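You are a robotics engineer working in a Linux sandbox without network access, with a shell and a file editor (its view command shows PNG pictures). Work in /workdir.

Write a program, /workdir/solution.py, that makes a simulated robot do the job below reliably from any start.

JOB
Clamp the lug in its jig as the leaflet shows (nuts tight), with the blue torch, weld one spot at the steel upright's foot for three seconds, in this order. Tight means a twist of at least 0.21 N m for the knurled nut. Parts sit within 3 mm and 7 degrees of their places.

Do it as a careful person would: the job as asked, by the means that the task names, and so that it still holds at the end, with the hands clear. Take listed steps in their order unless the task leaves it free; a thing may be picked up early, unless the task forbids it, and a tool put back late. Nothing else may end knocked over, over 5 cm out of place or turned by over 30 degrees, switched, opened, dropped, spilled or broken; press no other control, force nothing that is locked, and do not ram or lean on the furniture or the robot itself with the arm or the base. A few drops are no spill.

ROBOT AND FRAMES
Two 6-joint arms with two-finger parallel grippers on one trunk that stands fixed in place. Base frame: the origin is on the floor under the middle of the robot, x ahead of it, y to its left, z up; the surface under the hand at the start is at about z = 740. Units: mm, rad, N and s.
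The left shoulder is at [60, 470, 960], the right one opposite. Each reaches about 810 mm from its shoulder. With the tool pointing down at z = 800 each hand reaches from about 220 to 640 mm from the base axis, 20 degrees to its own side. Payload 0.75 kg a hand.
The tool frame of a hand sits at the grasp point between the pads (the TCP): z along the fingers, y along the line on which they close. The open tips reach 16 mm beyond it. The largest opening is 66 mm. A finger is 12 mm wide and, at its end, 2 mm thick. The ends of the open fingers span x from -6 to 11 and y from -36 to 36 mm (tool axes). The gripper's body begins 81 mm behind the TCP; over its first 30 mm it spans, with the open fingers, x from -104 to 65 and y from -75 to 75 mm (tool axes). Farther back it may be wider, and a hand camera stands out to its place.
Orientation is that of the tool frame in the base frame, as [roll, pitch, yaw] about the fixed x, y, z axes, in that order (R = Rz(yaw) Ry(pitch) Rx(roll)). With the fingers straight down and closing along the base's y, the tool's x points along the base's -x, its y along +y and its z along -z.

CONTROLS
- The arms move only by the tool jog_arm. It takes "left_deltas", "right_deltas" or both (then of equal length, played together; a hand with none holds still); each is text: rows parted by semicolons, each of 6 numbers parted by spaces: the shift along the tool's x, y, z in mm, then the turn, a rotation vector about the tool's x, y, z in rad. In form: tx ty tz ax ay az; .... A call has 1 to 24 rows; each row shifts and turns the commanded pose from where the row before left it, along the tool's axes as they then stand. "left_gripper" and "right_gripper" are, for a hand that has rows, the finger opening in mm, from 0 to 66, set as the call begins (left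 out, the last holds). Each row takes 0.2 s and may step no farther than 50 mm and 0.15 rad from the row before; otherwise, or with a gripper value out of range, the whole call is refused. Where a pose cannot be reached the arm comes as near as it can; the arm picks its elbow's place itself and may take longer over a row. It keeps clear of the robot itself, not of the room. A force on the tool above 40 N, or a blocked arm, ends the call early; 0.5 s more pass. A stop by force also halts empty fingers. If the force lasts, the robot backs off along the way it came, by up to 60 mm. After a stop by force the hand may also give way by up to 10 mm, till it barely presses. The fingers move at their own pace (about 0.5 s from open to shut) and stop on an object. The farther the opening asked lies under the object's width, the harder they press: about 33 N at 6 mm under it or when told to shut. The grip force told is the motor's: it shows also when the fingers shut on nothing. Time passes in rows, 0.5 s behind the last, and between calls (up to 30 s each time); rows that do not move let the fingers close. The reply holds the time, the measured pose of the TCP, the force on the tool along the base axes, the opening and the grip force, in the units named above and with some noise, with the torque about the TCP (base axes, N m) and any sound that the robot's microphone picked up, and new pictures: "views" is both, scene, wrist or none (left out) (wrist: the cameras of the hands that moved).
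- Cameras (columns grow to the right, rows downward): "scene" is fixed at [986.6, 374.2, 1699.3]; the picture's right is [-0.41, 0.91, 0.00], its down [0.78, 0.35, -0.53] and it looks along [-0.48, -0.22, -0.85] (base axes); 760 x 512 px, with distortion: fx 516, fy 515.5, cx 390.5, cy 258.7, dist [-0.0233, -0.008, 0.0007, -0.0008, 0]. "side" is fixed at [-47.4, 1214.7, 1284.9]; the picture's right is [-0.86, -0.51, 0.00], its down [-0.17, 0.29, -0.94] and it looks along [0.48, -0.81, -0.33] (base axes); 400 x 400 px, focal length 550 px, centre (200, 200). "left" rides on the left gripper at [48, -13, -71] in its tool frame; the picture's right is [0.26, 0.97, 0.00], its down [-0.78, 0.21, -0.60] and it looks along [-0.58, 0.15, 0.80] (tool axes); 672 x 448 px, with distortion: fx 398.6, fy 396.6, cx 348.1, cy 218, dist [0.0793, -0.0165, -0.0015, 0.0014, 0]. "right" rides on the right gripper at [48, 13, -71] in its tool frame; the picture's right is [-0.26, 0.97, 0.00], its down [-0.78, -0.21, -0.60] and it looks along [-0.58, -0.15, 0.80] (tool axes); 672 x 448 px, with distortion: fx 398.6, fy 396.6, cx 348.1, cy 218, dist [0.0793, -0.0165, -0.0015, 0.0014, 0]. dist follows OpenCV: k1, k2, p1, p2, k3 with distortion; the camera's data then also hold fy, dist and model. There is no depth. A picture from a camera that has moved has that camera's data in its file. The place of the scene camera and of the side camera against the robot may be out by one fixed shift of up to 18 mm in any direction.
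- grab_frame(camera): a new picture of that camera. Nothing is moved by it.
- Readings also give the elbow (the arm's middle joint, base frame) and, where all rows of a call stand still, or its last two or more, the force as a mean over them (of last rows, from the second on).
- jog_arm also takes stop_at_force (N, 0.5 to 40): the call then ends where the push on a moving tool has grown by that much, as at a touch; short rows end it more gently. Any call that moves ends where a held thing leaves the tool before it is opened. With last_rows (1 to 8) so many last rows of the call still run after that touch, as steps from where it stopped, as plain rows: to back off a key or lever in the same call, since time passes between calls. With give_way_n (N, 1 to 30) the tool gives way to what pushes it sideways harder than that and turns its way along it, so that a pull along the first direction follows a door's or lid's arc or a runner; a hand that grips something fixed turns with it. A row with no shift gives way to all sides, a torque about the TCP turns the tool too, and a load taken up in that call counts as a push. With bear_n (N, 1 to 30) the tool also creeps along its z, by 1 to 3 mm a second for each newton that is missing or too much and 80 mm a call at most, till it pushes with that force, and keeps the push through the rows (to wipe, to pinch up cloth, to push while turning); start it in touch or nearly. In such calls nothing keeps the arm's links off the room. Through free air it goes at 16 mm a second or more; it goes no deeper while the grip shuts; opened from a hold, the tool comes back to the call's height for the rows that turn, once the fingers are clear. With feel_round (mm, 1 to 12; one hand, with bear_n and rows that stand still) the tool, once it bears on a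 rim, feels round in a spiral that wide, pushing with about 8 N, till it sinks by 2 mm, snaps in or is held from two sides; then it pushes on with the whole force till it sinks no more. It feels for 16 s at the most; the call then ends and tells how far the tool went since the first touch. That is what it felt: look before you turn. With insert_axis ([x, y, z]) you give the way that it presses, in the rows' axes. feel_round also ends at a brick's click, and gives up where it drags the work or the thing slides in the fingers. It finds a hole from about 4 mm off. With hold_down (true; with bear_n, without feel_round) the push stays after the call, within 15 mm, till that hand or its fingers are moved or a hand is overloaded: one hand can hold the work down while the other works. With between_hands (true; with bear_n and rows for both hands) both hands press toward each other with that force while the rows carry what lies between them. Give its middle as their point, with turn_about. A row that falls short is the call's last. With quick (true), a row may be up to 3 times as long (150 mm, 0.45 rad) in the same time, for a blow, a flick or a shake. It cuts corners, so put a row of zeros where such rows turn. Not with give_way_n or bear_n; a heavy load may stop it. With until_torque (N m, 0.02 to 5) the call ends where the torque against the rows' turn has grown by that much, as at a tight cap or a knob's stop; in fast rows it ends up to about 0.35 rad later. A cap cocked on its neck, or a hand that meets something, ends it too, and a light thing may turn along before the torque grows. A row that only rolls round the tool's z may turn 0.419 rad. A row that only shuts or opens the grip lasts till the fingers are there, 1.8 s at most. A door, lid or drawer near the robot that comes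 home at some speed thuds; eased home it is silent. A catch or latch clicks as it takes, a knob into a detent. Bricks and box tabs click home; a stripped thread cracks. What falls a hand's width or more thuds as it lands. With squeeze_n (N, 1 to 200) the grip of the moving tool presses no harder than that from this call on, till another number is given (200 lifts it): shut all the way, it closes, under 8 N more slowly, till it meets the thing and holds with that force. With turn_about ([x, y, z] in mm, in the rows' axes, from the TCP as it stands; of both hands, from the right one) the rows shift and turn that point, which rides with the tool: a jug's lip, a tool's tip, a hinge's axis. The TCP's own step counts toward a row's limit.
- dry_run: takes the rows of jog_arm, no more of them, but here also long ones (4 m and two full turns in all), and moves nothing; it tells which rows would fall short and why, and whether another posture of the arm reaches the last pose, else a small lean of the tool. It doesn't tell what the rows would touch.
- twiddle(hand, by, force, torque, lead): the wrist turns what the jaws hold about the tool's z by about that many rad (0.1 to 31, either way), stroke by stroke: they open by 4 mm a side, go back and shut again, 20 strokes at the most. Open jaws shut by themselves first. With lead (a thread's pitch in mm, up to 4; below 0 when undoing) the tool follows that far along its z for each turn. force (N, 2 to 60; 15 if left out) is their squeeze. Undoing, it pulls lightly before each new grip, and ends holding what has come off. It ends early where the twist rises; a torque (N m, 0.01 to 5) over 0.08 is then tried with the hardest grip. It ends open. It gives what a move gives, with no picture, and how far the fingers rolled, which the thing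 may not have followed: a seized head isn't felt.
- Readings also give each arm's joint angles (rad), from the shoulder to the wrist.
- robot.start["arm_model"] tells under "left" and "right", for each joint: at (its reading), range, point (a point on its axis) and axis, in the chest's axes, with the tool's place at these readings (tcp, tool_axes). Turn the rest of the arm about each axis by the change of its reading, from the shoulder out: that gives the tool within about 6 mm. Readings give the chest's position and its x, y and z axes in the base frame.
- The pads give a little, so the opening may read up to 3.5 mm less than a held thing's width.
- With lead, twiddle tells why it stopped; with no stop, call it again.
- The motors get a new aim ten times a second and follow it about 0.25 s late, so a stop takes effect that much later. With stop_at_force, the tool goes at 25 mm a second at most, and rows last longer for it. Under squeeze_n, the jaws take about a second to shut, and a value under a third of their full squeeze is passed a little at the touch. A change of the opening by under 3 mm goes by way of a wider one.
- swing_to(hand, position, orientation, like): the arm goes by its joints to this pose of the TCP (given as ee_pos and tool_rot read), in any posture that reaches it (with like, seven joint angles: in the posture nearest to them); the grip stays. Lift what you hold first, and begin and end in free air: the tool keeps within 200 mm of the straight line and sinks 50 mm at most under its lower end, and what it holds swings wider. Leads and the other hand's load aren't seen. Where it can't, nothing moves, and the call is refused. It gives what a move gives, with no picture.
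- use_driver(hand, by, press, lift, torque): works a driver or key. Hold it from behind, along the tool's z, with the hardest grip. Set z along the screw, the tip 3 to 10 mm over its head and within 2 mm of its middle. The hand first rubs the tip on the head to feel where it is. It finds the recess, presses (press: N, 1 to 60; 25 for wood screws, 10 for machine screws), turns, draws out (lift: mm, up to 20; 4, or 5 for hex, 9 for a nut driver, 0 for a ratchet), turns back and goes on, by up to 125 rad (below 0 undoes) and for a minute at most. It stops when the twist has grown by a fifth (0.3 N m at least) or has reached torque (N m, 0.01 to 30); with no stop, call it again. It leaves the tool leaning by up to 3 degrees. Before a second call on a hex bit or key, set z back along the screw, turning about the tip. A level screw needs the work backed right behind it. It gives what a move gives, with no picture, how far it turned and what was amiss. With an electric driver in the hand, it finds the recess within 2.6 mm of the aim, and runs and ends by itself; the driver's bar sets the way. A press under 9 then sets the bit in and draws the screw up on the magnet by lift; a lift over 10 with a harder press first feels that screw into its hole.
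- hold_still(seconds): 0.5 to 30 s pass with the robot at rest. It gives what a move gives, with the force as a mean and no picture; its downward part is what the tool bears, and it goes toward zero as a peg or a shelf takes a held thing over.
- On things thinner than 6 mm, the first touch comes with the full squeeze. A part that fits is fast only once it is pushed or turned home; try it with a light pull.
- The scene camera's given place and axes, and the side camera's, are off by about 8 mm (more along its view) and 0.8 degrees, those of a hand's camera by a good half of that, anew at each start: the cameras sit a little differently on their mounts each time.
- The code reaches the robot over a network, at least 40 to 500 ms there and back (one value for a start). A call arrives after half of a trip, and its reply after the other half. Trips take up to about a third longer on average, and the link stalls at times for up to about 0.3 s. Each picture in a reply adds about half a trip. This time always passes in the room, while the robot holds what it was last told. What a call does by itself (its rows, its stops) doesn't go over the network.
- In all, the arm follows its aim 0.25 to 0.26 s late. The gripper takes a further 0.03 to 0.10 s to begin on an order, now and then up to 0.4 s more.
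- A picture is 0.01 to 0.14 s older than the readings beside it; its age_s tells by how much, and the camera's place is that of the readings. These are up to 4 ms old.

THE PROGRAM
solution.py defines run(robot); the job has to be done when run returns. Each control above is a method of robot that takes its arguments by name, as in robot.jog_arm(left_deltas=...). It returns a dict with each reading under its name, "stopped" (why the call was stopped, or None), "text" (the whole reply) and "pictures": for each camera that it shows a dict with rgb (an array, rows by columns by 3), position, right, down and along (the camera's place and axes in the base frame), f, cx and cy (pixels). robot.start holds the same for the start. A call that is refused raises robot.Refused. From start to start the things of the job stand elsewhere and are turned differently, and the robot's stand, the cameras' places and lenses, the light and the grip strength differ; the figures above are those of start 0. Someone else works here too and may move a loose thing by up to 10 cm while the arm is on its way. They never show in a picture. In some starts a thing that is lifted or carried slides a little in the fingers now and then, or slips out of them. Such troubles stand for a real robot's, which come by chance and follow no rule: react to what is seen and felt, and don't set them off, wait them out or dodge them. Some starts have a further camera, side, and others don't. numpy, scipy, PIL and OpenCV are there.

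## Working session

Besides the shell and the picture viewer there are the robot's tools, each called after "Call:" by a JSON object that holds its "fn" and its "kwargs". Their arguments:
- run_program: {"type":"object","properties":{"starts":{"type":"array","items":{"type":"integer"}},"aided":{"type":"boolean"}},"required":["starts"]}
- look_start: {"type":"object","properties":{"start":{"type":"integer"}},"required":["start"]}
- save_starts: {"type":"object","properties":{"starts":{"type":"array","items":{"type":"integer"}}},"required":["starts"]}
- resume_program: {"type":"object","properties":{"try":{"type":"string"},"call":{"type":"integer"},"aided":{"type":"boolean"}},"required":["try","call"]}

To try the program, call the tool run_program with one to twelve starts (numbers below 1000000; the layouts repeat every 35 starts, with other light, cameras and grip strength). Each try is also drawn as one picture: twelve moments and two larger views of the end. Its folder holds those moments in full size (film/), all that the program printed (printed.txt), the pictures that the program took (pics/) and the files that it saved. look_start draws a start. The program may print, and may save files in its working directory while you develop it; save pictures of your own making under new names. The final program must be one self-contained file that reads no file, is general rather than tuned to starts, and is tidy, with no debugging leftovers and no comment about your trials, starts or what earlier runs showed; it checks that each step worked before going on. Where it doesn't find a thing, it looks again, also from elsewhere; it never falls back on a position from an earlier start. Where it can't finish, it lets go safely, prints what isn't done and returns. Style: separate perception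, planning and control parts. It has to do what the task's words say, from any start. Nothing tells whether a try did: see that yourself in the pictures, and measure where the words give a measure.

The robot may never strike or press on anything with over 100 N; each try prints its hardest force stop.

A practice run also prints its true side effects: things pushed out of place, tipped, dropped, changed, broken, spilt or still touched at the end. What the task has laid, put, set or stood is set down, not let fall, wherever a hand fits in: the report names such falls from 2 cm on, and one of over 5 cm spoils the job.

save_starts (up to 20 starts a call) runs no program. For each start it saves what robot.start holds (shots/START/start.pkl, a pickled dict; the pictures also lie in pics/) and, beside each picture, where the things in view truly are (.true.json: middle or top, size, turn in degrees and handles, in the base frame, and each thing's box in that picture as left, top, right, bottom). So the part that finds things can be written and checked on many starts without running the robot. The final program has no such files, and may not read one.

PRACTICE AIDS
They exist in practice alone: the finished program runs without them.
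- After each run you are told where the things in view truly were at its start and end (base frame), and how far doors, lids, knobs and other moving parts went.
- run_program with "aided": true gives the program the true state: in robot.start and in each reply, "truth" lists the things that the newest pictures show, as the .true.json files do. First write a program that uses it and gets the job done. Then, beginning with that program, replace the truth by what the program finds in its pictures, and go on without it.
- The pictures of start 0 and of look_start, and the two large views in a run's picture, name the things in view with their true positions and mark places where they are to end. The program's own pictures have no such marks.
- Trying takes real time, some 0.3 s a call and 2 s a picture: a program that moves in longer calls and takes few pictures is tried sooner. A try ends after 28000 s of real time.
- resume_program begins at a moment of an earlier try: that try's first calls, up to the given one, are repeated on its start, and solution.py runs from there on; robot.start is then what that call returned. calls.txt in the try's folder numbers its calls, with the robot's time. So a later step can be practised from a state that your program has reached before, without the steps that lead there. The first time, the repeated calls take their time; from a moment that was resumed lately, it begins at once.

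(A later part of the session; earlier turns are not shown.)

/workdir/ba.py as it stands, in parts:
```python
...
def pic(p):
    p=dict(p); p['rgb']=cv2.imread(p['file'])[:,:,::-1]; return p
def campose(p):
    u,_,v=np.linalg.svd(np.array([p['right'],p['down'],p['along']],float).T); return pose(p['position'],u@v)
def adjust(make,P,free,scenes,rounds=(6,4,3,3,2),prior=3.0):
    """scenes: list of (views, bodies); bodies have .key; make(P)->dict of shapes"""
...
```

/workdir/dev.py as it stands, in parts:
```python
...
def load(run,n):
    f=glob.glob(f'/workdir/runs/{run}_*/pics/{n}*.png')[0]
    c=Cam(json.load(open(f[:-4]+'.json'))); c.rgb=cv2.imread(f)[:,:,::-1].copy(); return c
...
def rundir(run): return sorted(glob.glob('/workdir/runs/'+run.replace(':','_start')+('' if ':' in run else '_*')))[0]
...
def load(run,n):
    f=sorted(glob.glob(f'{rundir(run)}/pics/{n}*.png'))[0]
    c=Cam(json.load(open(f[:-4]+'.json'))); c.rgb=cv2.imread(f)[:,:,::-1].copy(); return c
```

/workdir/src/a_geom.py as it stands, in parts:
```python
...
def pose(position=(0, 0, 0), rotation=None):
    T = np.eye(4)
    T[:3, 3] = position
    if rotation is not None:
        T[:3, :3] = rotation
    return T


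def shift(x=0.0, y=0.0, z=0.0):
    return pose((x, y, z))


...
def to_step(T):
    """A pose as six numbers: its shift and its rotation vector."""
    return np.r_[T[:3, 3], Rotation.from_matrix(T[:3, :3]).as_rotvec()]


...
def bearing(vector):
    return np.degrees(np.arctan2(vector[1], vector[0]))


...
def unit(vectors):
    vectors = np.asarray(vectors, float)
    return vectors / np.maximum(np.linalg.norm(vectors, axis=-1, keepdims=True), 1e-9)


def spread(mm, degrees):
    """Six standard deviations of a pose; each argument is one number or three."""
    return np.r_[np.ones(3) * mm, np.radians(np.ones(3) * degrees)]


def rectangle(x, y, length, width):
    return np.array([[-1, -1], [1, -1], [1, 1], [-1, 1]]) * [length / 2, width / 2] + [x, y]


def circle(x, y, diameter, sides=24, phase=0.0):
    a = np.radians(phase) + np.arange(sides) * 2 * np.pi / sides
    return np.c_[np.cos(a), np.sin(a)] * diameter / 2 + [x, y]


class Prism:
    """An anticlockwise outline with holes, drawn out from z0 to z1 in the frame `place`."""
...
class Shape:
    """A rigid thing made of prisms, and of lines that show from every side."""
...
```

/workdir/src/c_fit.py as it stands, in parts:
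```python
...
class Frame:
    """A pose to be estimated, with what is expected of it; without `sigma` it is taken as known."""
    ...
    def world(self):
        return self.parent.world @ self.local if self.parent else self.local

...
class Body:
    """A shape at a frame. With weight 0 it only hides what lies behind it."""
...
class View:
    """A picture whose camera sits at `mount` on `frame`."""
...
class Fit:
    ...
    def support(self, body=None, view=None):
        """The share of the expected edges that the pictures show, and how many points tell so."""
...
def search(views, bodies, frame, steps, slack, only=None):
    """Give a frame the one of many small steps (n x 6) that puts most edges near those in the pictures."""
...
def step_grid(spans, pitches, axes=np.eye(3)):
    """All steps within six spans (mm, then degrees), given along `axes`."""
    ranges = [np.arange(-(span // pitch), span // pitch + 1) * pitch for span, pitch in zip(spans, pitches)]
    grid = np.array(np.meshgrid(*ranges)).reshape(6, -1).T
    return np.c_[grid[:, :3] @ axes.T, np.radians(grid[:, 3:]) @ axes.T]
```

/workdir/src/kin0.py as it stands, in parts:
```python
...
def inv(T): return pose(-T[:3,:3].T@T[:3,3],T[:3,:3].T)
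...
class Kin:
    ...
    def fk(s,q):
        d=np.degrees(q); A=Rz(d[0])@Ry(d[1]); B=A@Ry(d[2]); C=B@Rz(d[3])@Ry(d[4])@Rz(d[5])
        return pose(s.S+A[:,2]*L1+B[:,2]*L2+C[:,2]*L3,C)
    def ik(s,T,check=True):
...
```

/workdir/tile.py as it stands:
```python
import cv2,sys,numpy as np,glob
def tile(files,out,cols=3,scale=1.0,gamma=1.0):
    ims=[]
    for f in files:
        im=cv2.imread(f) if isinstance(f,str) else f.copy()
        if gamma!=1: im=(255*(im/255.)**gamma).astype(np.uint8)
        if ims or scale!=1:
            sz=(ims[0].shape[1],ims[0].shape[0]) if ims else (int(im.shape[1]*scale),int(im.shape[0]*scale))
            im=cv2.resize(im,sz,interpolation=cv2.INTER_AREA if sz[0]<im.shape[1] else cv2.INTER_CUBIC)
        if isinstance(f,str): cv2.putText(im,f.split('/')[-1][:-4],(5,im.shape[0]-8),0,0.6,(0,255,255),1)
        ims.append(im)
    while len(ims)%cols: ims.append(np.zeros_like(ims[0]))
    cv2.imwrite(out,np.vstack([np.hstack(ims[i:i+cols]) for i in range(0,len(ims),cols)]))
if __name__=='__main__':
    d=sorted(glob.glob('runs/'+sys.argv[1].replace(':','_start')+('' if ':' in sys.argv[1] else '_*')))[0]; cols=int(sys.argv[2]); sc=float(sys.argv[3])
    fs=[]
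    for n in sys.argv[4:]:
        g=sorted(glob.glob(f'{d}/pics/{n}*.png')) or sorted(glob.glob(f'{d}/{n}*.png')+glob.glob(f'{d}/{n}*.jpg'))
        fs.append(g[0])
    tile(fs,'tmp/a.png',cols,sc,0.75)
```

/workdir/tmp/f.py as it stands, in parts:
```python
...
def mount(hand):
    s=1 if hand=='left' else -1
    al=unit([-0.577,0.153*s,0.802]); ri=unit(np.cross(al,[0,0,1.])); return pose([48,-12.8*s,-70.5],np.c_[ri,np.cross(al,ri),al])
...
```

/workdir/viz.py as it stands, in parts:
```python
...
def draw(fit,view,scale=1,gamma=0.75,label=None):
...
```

```bash
cd /workdir; cat > src/d_hand.py <<'E'

# ======================================================================================
# Perception: the fingers in their own camera
# ======================================================================================

# Corners of the finger on the tool's +y side, with the gripper shut (tool frame).
FINGER = dict(tip=(8.0, 0.1, 16.8), tip_back=(-1.7, -0.1, 16.3), tip_out=(7.8, 1.8, 17.0), root=(18.3, 6.4, -37.7),
              root_out=(18.1, 23.6, -33.3), root_back=(-22.1, 5.5, -40.7), window=(1.8, 1.9, -0.8),
              window_front=(10.0, 6.4, -43.5), window_back=(-12.3, 5.7, -40.7))
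FINGER_LINES = [("tip", "tip_back"), ("tip_back", "root_back"), ("tip", "tip_out"), ("tip_out", "root_out"),
                ("tip", "root"), ("window", "window_front"), ("window", "window_back")]
FINGER_HULLS = [ConvexHull(points).equations for points in (
    [*FINGER.values(), (-1.7, 1.8, 16.3), (-30, 7.5, -63), (-30, 30, -63), (10, 8, -63), (10, 30, -63)],
    [(x, y, z) for x, z in circle(15.5, -49.0, 19.6, 12) for y in (7.3, 28.0)] + [(18, 6.4, -37), (18, 25, -37)])]


def finger_outline(gap):
    def corner(name, side):
        return (np.array(FINGER[name]) + [0, gap / 2, 0]) * [1, side, 1]
    return Shape(lines=[(corner(a, side), corner(b, side)) for a, b in FINGER_LINES for side in (-1, 1)])


def finger_depths(view, gap):
    """For each pixel of a hand's camera, the depth at which a finger blocks the sight."""
    rows, columns = view.sight.shape
    u, v = np.meshgrid(np.arange(0.5, columns, 2), np.arange(0.5, rows, 2))
    rays = (view.rays(np.c_[u.ravel(), v.ravel()]) @ view.frame.world[:3, :3]).astype(np.float32)
    depths = np.full(len(rays), View.FAR, np.float32)
    for planes, side in itertools.product(FINGER_HULLS, (-1, 1)):
        eye = view.mount[:3, 3] * [1, side, 1] - [0, gap / 2, 0]
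        enters, leaves = np.zeros(len(rays), np.float32), np.full(len(rays), View.FAR, np.float32)
        for plane in planes:
            rate = rays @ np.float32(plane[:3] * [1, side, 1]) + 1e-9
            depth = -np.float32(plane[:3] @ eye + plane[3]) / rate
            np.maximum(enters, depth, out=enters, where=rate < 0)
            np.minimum(leaves, depth, out=leaves, where=rate > 0)
        np.minimum(depths, enters, out=depths, where=enters < leaves)
    depths = cv2.resize(depths.reshape(u.shape), (columns, rows), interpolation=cv2.INTER_NEAREST)
    return np.minimum(view.sight, cv2.erode(depths, np.ones((7, 7), np.uint8)))

E
cat > shp.py <<'E'
from ba import *
import os
P=dict(L=242,W=124,top=22,bx=109.5,by=50.5,bd=11.5,bh=3.5,px=47,py=-19,pd=7.5,ph=6,sx=72,sd=7.6,sh=28,hx=96,hw=24,hv=26,hh=8,hp=18,hd=6,ed=1.,
 cl1=-4,cd1=10,cl2=20,cd2=8, od=9.5,ox=47,oy=-19,ul=45,uw=7.5,uy=-8,gx=28,gy=11,gl=17,gw=7.5,
 nd=29.5,nb=9,nh=18,nk=5,
 bb=8,br=16,ry0=10,ry1=80,rl=190,plz=20,ply=-50,upy=45,guy=45,
 ur=21,us=6,uh=16,uhz=44,ut=44,gs=10,gt=10,gt0=-8,gt1=8)
if os.path.exists('tmp/P.json'): P.update(json.load(open('tmp/P.json')))
def make(P):
    g=type('G',(),P)
    pr=[Prism(rectangle(0,0,g.L,g.W),0,g.top-g.ed,foot=.5)]
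    for s in(-1,1):
        pr+=[Prism(circle(s*g.px,g.py,g.pd),g.top,g.top+g.ph,foot=.3),Prism(circle(s*g.sx,0,g.sd),g.top,g.top+g.sh,foot=.3),Prism(rectangle(s*g.hx,0,g.hw,g.hv),g.top,g.top+g.hh,foot=.5),Prism(circle(s*g.hx,0,g.hd),g.top+g.hh,g.top+g.hp)]
        pr+=[Prism(circle(s*g.bx,u*g.by,g.bd,6,P.get(f'a{s}{u}',30)),g.top,g.top+g.bh,foot=.3) for u in(-1,1)]
    S=dict(jig=Shape(*pr))
    S['clamp']=Shape(Prism(rectangle(0,0,62,22),0,12,[circle(g.cl1,0,g.cd1),circle(g.cl2,0,g.cd2)]))
    S['plate']=Shape(Prism(rectangle(0,0,120,58),0,8,[circle(s*g.ox,g.oy,g.od) for s in(-1,1)]+[rectangle(0,g.uy,g.ul,g.uw)]+[rectangle(s*g.gx,g.gy,g.gw,g.gl) for s in(-1,1)],foot=.5))
    S['nut']=Shape(Prism(circle(0,0,g.nd),g.nk,18,[circle(0,0,g.nb)]),Prism(circle(0,0,g.nh),0,g.nk,[circle(0,0,g.nb)],top=0))
    S['board']=Shape(Prism(rectangle(0,0,190,190),0,g.bb),Prism(rectangle(0,(g.ry0+g.ry1)/2,g.rl,g.ry1-g.ry0),g.bb,g.br))
    c=np.array([0,65-g.ur]); d=np.array([35,g.us])-c; a0=np.arctan2(d[1],d[0])+np.arccos(g.ur/np.linalg.norm(d)); a=np.linspace(a0,np.pi-a0,13)
    S['upright']=Shape(Prism([(-35,g.us),(-35,0),(-g.ut/2,0),(-g.ut/2,-7),(g.ut/2,-7),(g.ut/2,0),(35,0),(35,g.us),*(c+g.ur*np.c_[np.cos(a),np.sin(a)])],-3,3,[circle(0,g.uhz,g.uh)],rx(90)))
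    S['gusset']=Shape(Prism([(-15,0),(g.gt0,0),(g.gt0,-7),(g.gt1,-7),(g.gt1,0),(15,0),(15,g.gs),(g.gt-15,37),(-15,37)],-3,3,(),rz(90)@rx(90)))
    return S
S=make(P)
def B(key,T,sigma=None,parent=None):
    b=Body(S[key],Frame(T,sigma,parent)); b.key=key; return b
def nominal(hand):
    s=1 if hand=='left' else -1
    al=unit([-0.577,0.153*s,0.802]); ri=unit(np.cross(al,[0,0,1.])); return pose([48,-12.8*s,-70.5],np.c_[ri,np.cross(al,ri),al])
def calib(p,h):
    m=Frame(nominal(h),spread([9,9,15],0.4)); v=View(p,m); b=Body(finger_outline(66),Frame(np.eye(4)))
    search([v],[b],m,step_grid([8,8,12,0,0,0],[.7,.7,1.5,1,1,1]),3); Fit([v],[b],(12,8,6,4,3,3)); return m.local
def P_(run,n):
    f=sorted(glob.glob(f'{rundir(run)}/pics/{n}*.png'))[0]; return pic({**json.load(open(f[:-4]+'.json')),'file':f})
def V(p,h,m,gap=66,sig=spread(12,5)):
    v=View(p,Frame(campose(p)@inv(nominal(h)),sig),m); v.sight=finger_depths(v,gap); v.name=p['file'].split('/')[-1][:-4]; return v
def coarse(v,bodies):
    search([v],bodies,v.frame,step_grid([12,12,12,6,6,6],[4,4,6,2,2,3]),10)
    search([v],bodies,v.frame,step_grid([3,3,4,1.5,1.5,2],[1.5,1.5,2,.75,.75,1]),4); v._edge_maps={}
    return Fit([v],bodies,(8,6,4,3))
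def truth_bodies(things):
    out=[]; s=spread([.4,.4,.01],[.01,.01,.4])
    for t in things:
        k={'slotted plate':'plate','steel upright':'upright','gusset':'gusset','strap clamp':'clamp','knurled nut':'nut','slotted board':'board'}.get(t['name'])
        if k: out.append(B(k,shift(*t['centre'][:2],t['foot_top_z'][0]+7*(k in('gusset','upright')))@rz(t['yaw']),s))
    return out
E
python3 - <<'E'
from shp import *
import time
th=json.load(open('shots/0/pics/000_scene.true.json'))['things']
bodies=[b for b in truth_bodies(th) if b.key not in('clamp','nut')]
m=calib(P_('004','000_left'),'left'); ims=[]
for n in('070','071','072','074','075','077','078'):
    t=time.time();v=V(P_('004',n),'left',m);t1=time.time(); F=coarse(v,bodies); print(n,F.support(),to_step(inv(v.frame.expected)@v.frame.local)*[1,1,1,57,57,57],t1-t,time.time()-t1); ims.append(draw(F,v))
th=json.load(open('shots/17/pics/000_scene.true.json'))['things']
bodies=truth_bodies(th)+[B('jig',shift(443,24,740))]
m=calib(P_('005:17','000_left'),'left')
for n,g in(('021',8),('037',66)):
    v=V(P_('005:17',n),'left',m,g); F=coarse(v,bodies); print(n,F.support()); ims.append(draw(F,v))
tile(ims,'tmp/a.png',3,0.95)
E
```

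```text
070 (np.float64(0.6434876231780576), np.float64(819.107161215801)) [ 0.85  2.48 -1.12 -1.62  0.88  0.76] 0.05443692207336426 1.5041608810424805
071 (np.float64(0.6355565400971043), np.float64(1000.2248326231988)) [ 1.73  0.17 -0.98 -0.31  1.93  0.83] 0.05340147018432617 1.6728363037109375
072 (np.float64(0.5027448139685811), np.float64(665.4239837203002)) [ 0.89  0.62 -3.2  -1.25  0.68  0.64] 0.05578804016113281 1.2473270893096924
074 (np.float64(0.5007783938574162), np.float64(850.7738460435097)) [ 6.73 -1.47 -5.83 -1.22  0.85 -0.26] 0.04462003707885742 1.4200327396392822
075 (np.float64(0.5557910079485362), np.float64(584.6564518264657)) [ 3.35 -0.42  0.33 -1.2  -1.22  0.79] 0.0603792667388916 1.2378463745117188
077 (np.float64(0.651287670078565), np.float64(865.7726435201623)) [-0.19  0.86 -0.24 -1.78 -0.74  0.79] 0.06875228881835938 1.6041274070739746
078 (np.float64(0.5796461533960487), np.float64(645.9061866936484)) [ 0.55  0.84 -0.11 -1.85 -0.72  0.63] 0.04765796661376953 1.2375845909118652
021 (np.float64(0.7662920624805787), np.float64(361.70015981705274))
037 (np.float64(0.6610009323499313), np.float64(681.2815861049642))
```

View /workdir/tmp/a.png

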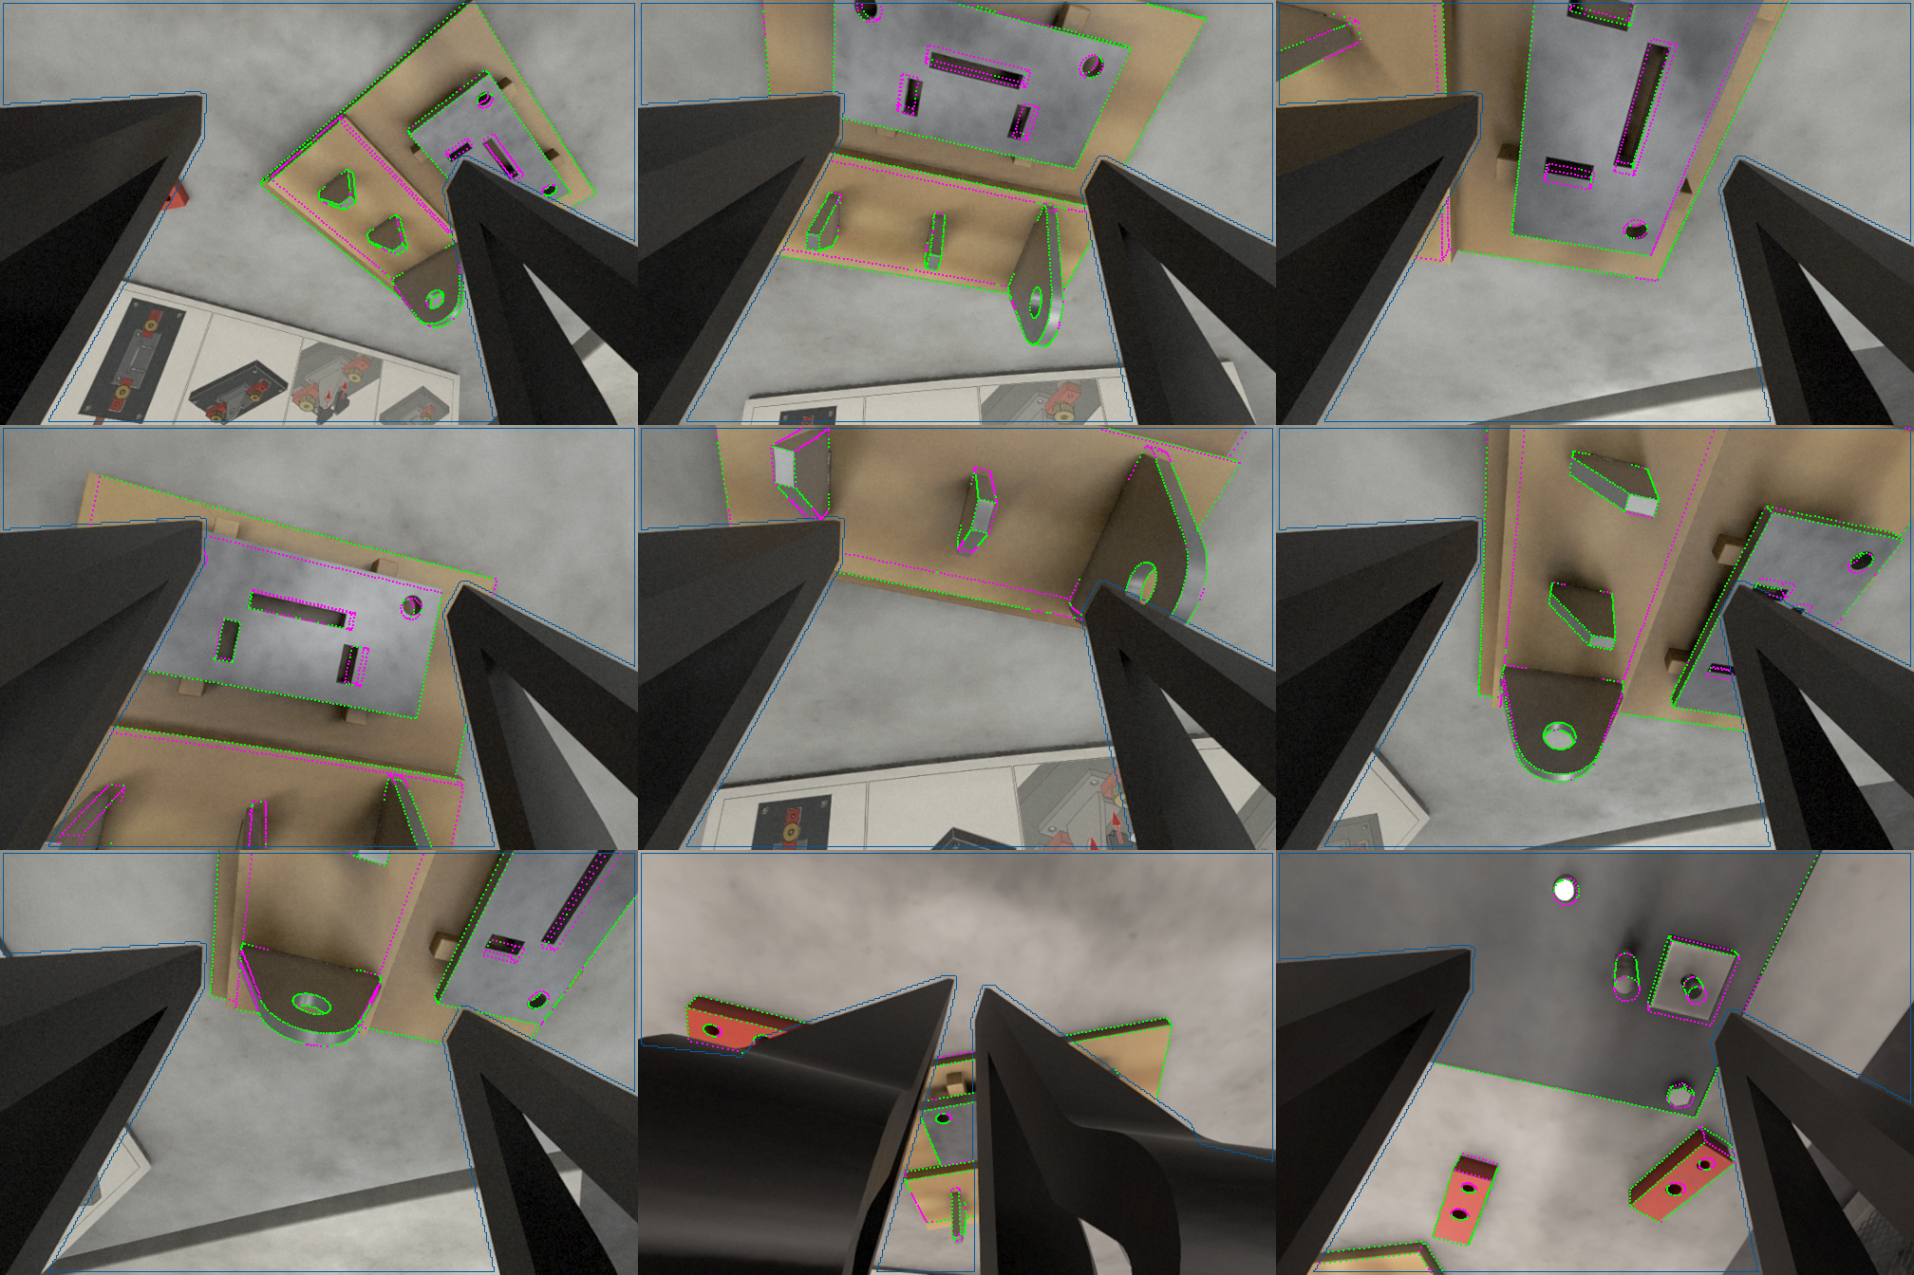

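```bash
cd /workdir; cat > tmp/g.py <<'E'
import shp
from shp import *
P.update(ul=41,gx=26,uw=6.8,uy=-7,gy=11.5,gl=15,gw=6.8,ry0=5,ry1=85,od=9,us=10,ur=20,hv=24,cl2=19,sh=27,sd=7.2) if not os.path.exists('tmp/P.json') else 0
for s in(-1,1):
    for u in(-1,1): P.setdefault(f'a{s}{u}',30)
S.update(make(P))
scenes=[]
for run,s,J,names in(('004',0,(495,20),'056 057 058 063 064 066 070 071 072 074 075 077 078'),('005:17',17,(445,20),'017 025 026 028 029 031 033 035 036 037 040 041 043'),('005:25',25,(445,20),'018 026 028 029 031 032 035 037 038 039 042 044 045')):
    bodies=truth_bodies(json.load(open(f'shots/{s}/pics/000_scene.true.json'))['things'])+[B('jig',shift(*J,740))]
    m=calib(P_(run,'000_left'),'left'); vs=[]
    for n in names.split():
        v=V(P_(run,n),'left',m); F=coarse(v,bodies)
        if F.support()[0]>0.42: vs.append(v)
        else: print('drop',run,n,F.support())
    bodies[-1].frame.sigma=spread([4,4,.01],[.01,.01,.5])
    scenes.append((vs,bodies))
    if s==0:
        v=V(P_(run,'068'),'left',m); b=[B('clamp',shift(385,145,740)@rz(-118))]; print(coarse(v,b).support()); scenes.append(([v],b))
        m=calib(P_(run,'000_right'),'right'); b=[B('nut',shift(494,-148,740)),B('nut',shift(399,-455,740))]; vs=[V(P_(run,n),'right',m,sig=spread(6,1.5)) for n in('079','080','081')]
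        print([coarse(v,b).support() for v in vs]); scenes.append((vs,b))
free='L W top bx by bd bh px py pd ph sx sd sh hx hw hv hh hp hd cl1 cd1 cl2 cd2 od ox oy ul uw uy gx gy gl gw nd nb nh nk bb br ry0 ry1 ur us uh uhz gs gt'.split()
fits=adjust(make,P,free,scenes,rounds=(8,6,5,4,3,3,2,2))
json.dump(P,open('tmp/P.json','w'))
for F in fits:
    print(F.bodies[-1].frame.local[:3,3],bearing(F.bodies[-1].frame.local[:3,0]))
    for v in F.views:
        T=v.frame.local;E=v.frame.expected; print(' ',v.name,np.array(F.support(view=v)),E[:3,3].round(),T[:3,3]-E[:3,3],np.degrees(to_step(T@inv(E))[3:]))
F=fits[3]; G=fits[0]
tile([draw(F,v) for v in F.views if v.name[:3] in('028','036','043')]+[draw(G,v) for v in G.views if v.name[:3] in('072',)],'tmp/a.png',2,1.3)
E
time python3 - < tmp/g.py
```

```text
(np.float64(0.7549304585081573), np.float64(229.08492600070377))
[(np.float64(0.7514922556968453), np.float64(100.33694582933795)), (np.float64(0.8165168707093837), np.float64(92.0196364436903)), (np.float64(0.7790192927494052), np.float64(86.01531165369299))]
L=249.49(0.25), W=129.66(0.13), top=20.21(0.08), bx=112.24(0.12), by=52.35(0.06), bd=10.28(0.05), bh=3.61(0.08), px=47.95(0.07), py=-19.14(0.05), pd=6.18(0.06), ph=6.97(0.11), sx=73.53(0.09), sd=7.31(0.05), sh=26.71(0.10), hx=97.90(0.10), hw=22.75(0.05), hv=25.01(0.05), hh=7.60(0.06), hp=18.46(0.12), hd=5.36(0.07), cl1=-4.05(0.10), cd1=8.94(0.12), cl2=20.06(0.09), cd2=7.04(0.12), od=8.59(0.13), ox=48.11(0.09), oy=-19.06(0.09), ul=40.53(0.17), uw=6.50(0.07), uy=-5.99(0.04), gx=25.06(0.05), gy=11.93(0.07), gl=16.55(0.12), gw=6.47(0.09), nd=28.86(0.14), nb=9.32(0.20), nh=16.38(0.54), nk=6.25(0.14), bb=7.45(0.08), br=16.63(0.10), ry0=5.05(0.06), ry1=84.92(0.08), ur=21.73(0.14), us=12.49(0.32), uh=16.41(0.17), uhz=44.16(0.14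), gs=10.66(0.32), gt=10.04(0.12)
[495.01  19.4  740.  ] -0.048260356919078665
  056_left [  0.84 683.78] [333.  -3. 952.] [0.26 2.7  0.1 ] [ 1.98 -0.41 -0.1 ]
  057_left [  0.84 761.31] [397.  -2. 859.] [ 0.35  2.06 -0.  ] [ 2.22 -0.11 -0.21]
  058_left [  0.8  419.72] [435.  -2. 846.] [-2.29  4.91 -1.54] [2.26 0.12 0.09]
  063_left [  0.76 379.33] [458.  33. 842.] [-1.46  2.5  -2.49] [ 2.4  -0.07 -0.08]
  064_left [  0.8  408.55] [405.  23. 808.] [ 0.15  2.53 -0.04] [ 2.33 -0.15 -0.61]
  066_left [  0.74 467.45] [469.  16. 845.] [-3.99  6.25 -5.47] [2.92 0.53 0.04]
  070_left [  0.88 813.83] [403. 297. 932.] [-0.2   1.7   0.36] [ 1.88  0.93 -0.57]
  071_left [  0.9  956.65] [455. 434. 865.] [-1.15  0.49  0.93] [ 1.64  1.55 -0.8 ]
  072_left [  0.9  653.57] [466. 435. 811.] [-0.87 -0.15  0.12] [ 1.26  1.17 -0.98]
  074_left [  0.87 799.51] [460. 437. 837.] [0.13 1.08 4.36] [ 2.02  1.04 -0.42]
  075_left [  0.85 532.3 ] [538. 380. 843.] [-1.27  0.45  0.34] [ 1.89  1.13 -0.57]
  077_left [  0.92 841.59] [514. 339. 849.] [-0.64  0.7   0.28] [ 1.59  0.98 -0.69]
  078_left [  0.89 596.  ] [556. 407. 869.] [-0.86  0.1   0.32] [ 1.57  1.24 -0.54]
[385. 145. 740.] -118.00000000000001
  068_left [  0.9  223.73] [386. 142. 786.] [-0.07  2.7  -0.44] [ 1.88  0.54 -1.15]
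[ 399. -455.  740.] 0.0
  079_right [  0.81 101.41] [ 429. -174.  803.] [ 8.89  3.52 -0.8 ] [ 0.72 -0.94 -0.07]
  080_right [ 0.84 94.83] [ 436. -253.  916.] [-2.58 -0.41  3.54] [ 0.07 -0.49  0.2 ]
  081_right [ 0.81 85.9 ] [ 502. -261.  948.] [-0.07  0.02  0.2 ] [0.3  0.32 0.05]
[445.39  18.98 740.  ] -0.07739163597506898
  017_left [  0.94 622.62] [329. 279. 859.] [5.07 0.42 0.17] [ 4.09 -1.69 -2.13]
  025_left [  0.82 615.46] [294.  24. 931.] [ 5.27 -1.38 -1.62] [ 3.34 -4.41 -0.04]
  026_left [  0.83 547.03] [339.  20. 835.] [ 4.2  -6.84  3.17] [ 2.07 -3.99 -1.42]
  028_left [  0.73 598.38] [373.  70. 793.] [-7.84 -3.74 -7.97] [ 3.56 -0.88 -3.29]
  029_left [  0.82 408.18] [442. 119. 850.] [ 3.49 -0.79  0.82] [ 4.92 -3.03 -0.85]
  031_left [  0.7  459.84] [510.  70. 799.] [ -6.46  -5.81 -10.41] [ 4.74 -0.37 -2.48]
  033_left [  0.95 455.27] [446.  24. 900.] [ -4.55  -5.   -10.29] [ 4.63 -1.25 -1.7 ]
  035_left [  0.87 468.81] [511.  20. 829.] [ -7.22  -6.62 -11.06] [ 4.75 -0.72 -1.94]
  036_left [  0.89 456.34] [374.  22. 820.] [-8.06 -4.24 -8.41] [ 3.55 -1.05 -3.16]
  037_left [  0.9  632.99] [376.  24. 830.] [ 2.54 -2.   -3.92] [ 3.84 -2.93 -1.18]
  040_left [  0.9  562.94] [446.  24. 900.] [  2.8  -10.26   6.52] [ 2.2  -4.39 -0.76]
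  041_left [  0.91 385.79] [377.  21. 830.] [  3.27 -11.74   6.43] [ 1.36 -4.3  -2.01]
  043_left [  0.92 339.82] [513.  23. 839.] [  1.54 -12.12   7.09] [ 2.22 -4.02 -1.11]
[445.21  19.48 740.  ] -0.09037517516087779
  018_left [  0.9  458.54] [333. 278. 859.] [-1.31  2.75  0.42] [ 1.26  0.31 -3.15]
  026_left [  0.83 702.46] [297.  23. 929.] [-0.06  2.01 -0.96] [ 1.61 -0.49 -2.8 ]
  028_left [  0.83 545.35] [342.  21. 833.] [1.22 2.21 0.09] [ 2.24 -0.39 -2.62]
  029_left [  0.53 567.62] [374.  69. 792.] [-2.42 -0.73 -3.05] [ 1.18 -0.78 -3.14]
  031_left [  0.8  481.57] [446. 120. 849.] [0.76 3.19 0.67] [ 1.68 -0.02 -3.07]
  032_left [  0.57 425.48] [515.  70. 797.] [-1.72 -1.77 -2.59] [ 1.69 -1.27 -2.55]
  035_left [  0.94 540.51] [448.  24. 898.] [-1.24  0.34 -2.21] [ 1.32 -1.3  -2.86]
  037_left [  0.89 509.39] [515.  22. 827.] [-1.93 -0.18 -1.86] [ 1.22 -1.45 -2.74]
  038_left [  0.9  416.76] [378.  22. 820.] [-1.95  1.17 -2.1 ] [ 1.05 -1.36 -3.14]
  039_left [  0.91 584.33] [380.  24. 827.] [ 0.43  2.36 -1.46] [ 1.36 -0.65 -3.  ]
  042_left [  0.91 674.32] [448.  22. 899.] [1.08 0.72 0.26] [ 2.95 -0.76 -2.21]
  044_left [  0.92 411.52] [378.  19. 830.] [2.25 1.87 0.67] [ 2.72 -0.96 -2.42]
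  045_left [  0.92 378.15] [515.  20. 840.] [1.21 0.64 0.81] [ 3.   -0.73 -2.1 ]
real	1m38.521s
user	2m2.588s
sys	0m1.569s
```

View /workdir/tmp/a.png

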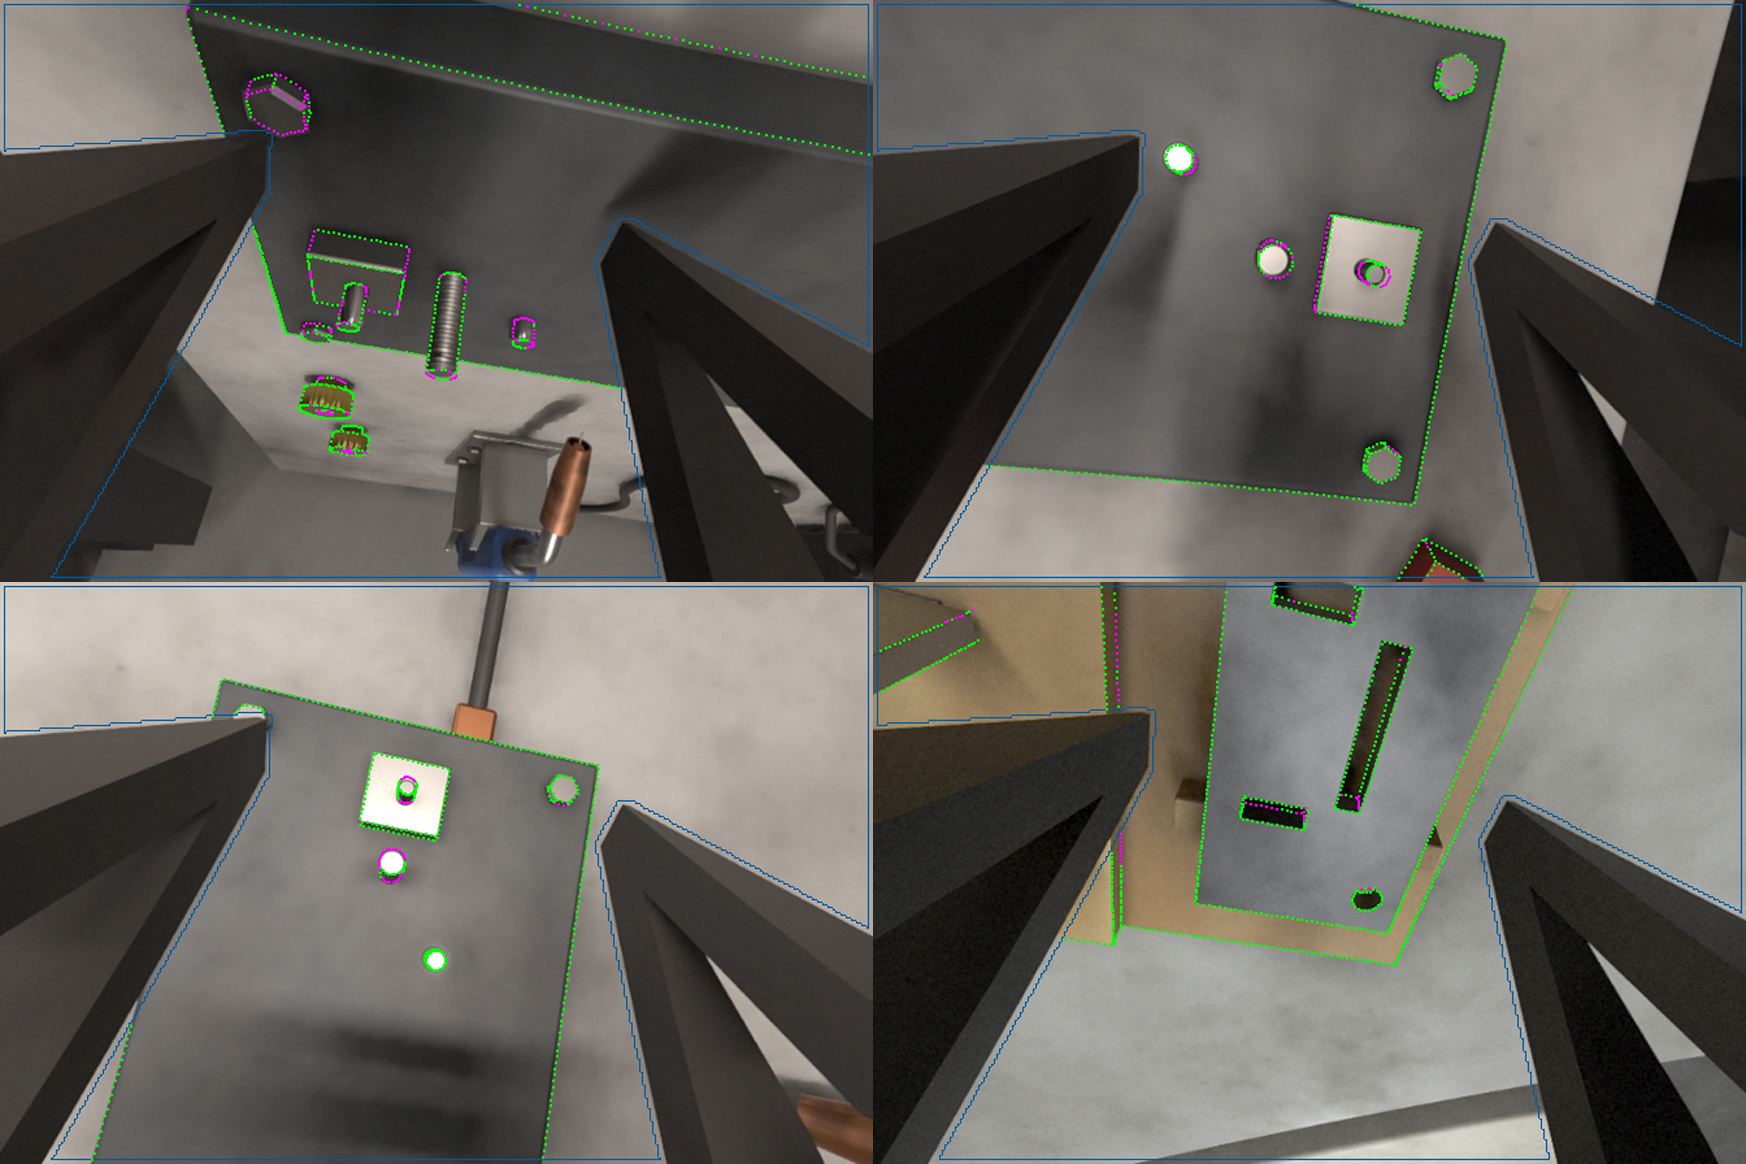

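```bash
cd /workdir
cat > tmp/h.py <<'E'
from shp import *
import kin0
P.update(L=250,W=130,top=20,bx=112.5,by=52.5,px=48,py=-19,sx=74,hx=98); S.update(make(P))
out={}
for run,s,J,names in(('004',0,(495,20),'056 057 058 063 064 066 070 071 072 074 075 077 078'),('005:17',17,(445,20),'017 025 026 028 029 031 033 035 036 037 040 041 043'),('005:25',25,(445,20),'018 026 028 031 035 037 038 039 042 044 045')):
    bodies=truth_bodies(json.load(open(f'shots/{s}/pics/000_scene.true.json'))['things'])+[B('jig',shift(*J,740))]
    m=calib(P_(run,'000_left'),'left'); out[run]=[]
    for n in names.split():
        v=V(P_(run,n),'left',m); F=coarse(v,bodies); out[run].append((v.frame.expected,v.frame.local))
pickle.dump(out,open('tmp/cal.pkl','wb'))
E
python3 - < tmp/h.py; python3 - <<'E'
from ba import *
import kin0
k=kin0.Kin('left')
for run,D in pickle.load(open('tmp/cal.pkl','rb')).items():
    Js=[];ys=[]
    for E,T in D:
        q=k.ik(E,False); F0=k.fk(q); e=lambda A,B:np.r_[A[:3,3]-B[:3,3],to_step(A@inv(B))[3:]*200]
        J=np.array([e(k.fk(q+1e-5*d),F0)/1e-5/57.3 for d in np.eye(6)]).T
        r=np.hypot(*(E[:2,3]-E[:2,2]*120-k.S[:2]))
        Js.append(np.c_[J,np.eye(6)[:,:3],np.r_[E[:3,:3],np.zeros((3,3))],J[:,1]*(r-500)/500,J[:,4]*(J[2,4]/3.5),J[:,3]*J[2,3]/3.5]); ys.append(e(T,E))
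    J=np.vstack(Js);y=np.concatenate(ys)
    for name,c in(('q',range(6)),('q+base',range(9)),('q+tool',[*range(6),9,10,11]),('q+sag',[*range(6),12,13,14]),('q+base+sag',[*range(9),12,13,14]),('all',range(15))):
        x=np.linalg.lstsq(J[:,list(c)],y,rcond=None)[0]; print(run,name,(y-J[:,list(c)]@x).reshape(-1,6).std(0),x)
E
```

```text
004 q [0.8  0.99 1.3  0.73 0.79 0.27] [-0.44  0.85 -1.44  1.5   2.26 -0.4 ]
004 q+base [0.65 1.   1.29 0.74 0.82 0.27] [-0.38  0.83 -1.35  1.51  2.24 -0.34  0.16 -0.87  0.35]
004 q+tool [0.73 0.93 1.26 0.74 0.8  0.28] [-0.39  1.   -1.34  1.5   2.   -0.36  0.49 -0.51 -1.9 ]
004 q+sag [0.81 0.97 1.21 0.71 0.72 0.27] [-0.44  0.78 -1.37  1.5   2.21 -0.4   0.44 -0.01 -0.41]
004 q+base+sag [0.68 0.86 1.13 0.69 0.72 0.29] [-0.28  0.21 -1.46  1.51  2.91 -0.23  0.19 -2.05 -5.43  0.96 -0.05  0.35]
004 all [0.67 0.74 1.13 0.68 0.71 0.29] [-0.25  0.22 -1.4   1.51  2.83 -0.2   0.36 -1.93 -6.54  0.37 -0.56 -1.49  0.93  0.03  0.65]
005:17 q [0.96 1.05 0.85 0.52 0.46 0.66] [-1.63  0.98 -1.37  5.55  0.98 -2.74]
005:17 q+base [0.8  0.8  0.83 0.4  0.4  0.41] [-1.44  0.59 -0.31  5.54  0.55 -2.55  1.21 -4.36  2.28]
005:17 q+tool [0.81 0.93 0.92 0.52 0.47 0.65] [-1.63  1.18 -1.5   5.56  0.97 -2.75  0.95 -0.29 -1.26]
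005:17 q+sag [0.75 1.04 0.79 0.58 0.55 0.64] [-1.64  1.03 -1.41  5.56  1.14 -2.75 -0.37  1.61  0.05]
005:17 q+base+sag [0.72 0.79 0.71 0.4  0.46 0.42] [-1.46  0.95 -0.64  5.54  0.62 -2.56  0.63 -3.53  3.62 -0.54  0.67 -0.03]
005:17 all [0.64 0.63 0.71 0.41 0.41 0.4 ] [-1.53  0.68 -0.42  5.55  0.66 -2.63  1.9  -4.    0.98  0.68 -0.19 -1.43 -0.31  0.49  0.  ]
005:25 q [0.69 0.58 0.52 0.32 0.47 0.42] [-0.13  0.09 -0.08  1.06  0.79  2.45]
005:25 q+base [0.71 0.5  0.52 0.35 0.5  0.2 ] [-0.1  -0.03  0.29  1.07  0.62  2.46  0.65 -1.24  0.97]
005:25 q+tool [0.43 0.55 0.55 0.33 0.48 0.33] [-0.12  0.24 -0.12  1.09  0.72  2.44  0.98 -0.08 -1.05]
005:25 q+sag [0.61 0.42 0.52 0.34 0.44 0.27] [-0.14  0.11 -0.09  1.07  0.92  2.43 -0.01  1.49  0.22]
005:25 q+base+sag [0.64 0.38 0.5  0.32 0.44 0.18] [-0.13  0.22  0.04  1.07  0.73  2.43  0.21 -0.46  1.79 -0.16  1.23  0.23]
005:25 all [0.47 0.3  0.53 0.3  0.43 0.17] [-0.19  0.13  0.14  1.09  0.72  2.37  1.11 -0.43  0.12  0.76 -0.12 -1.29 -0.05  0.96  0.23]
```

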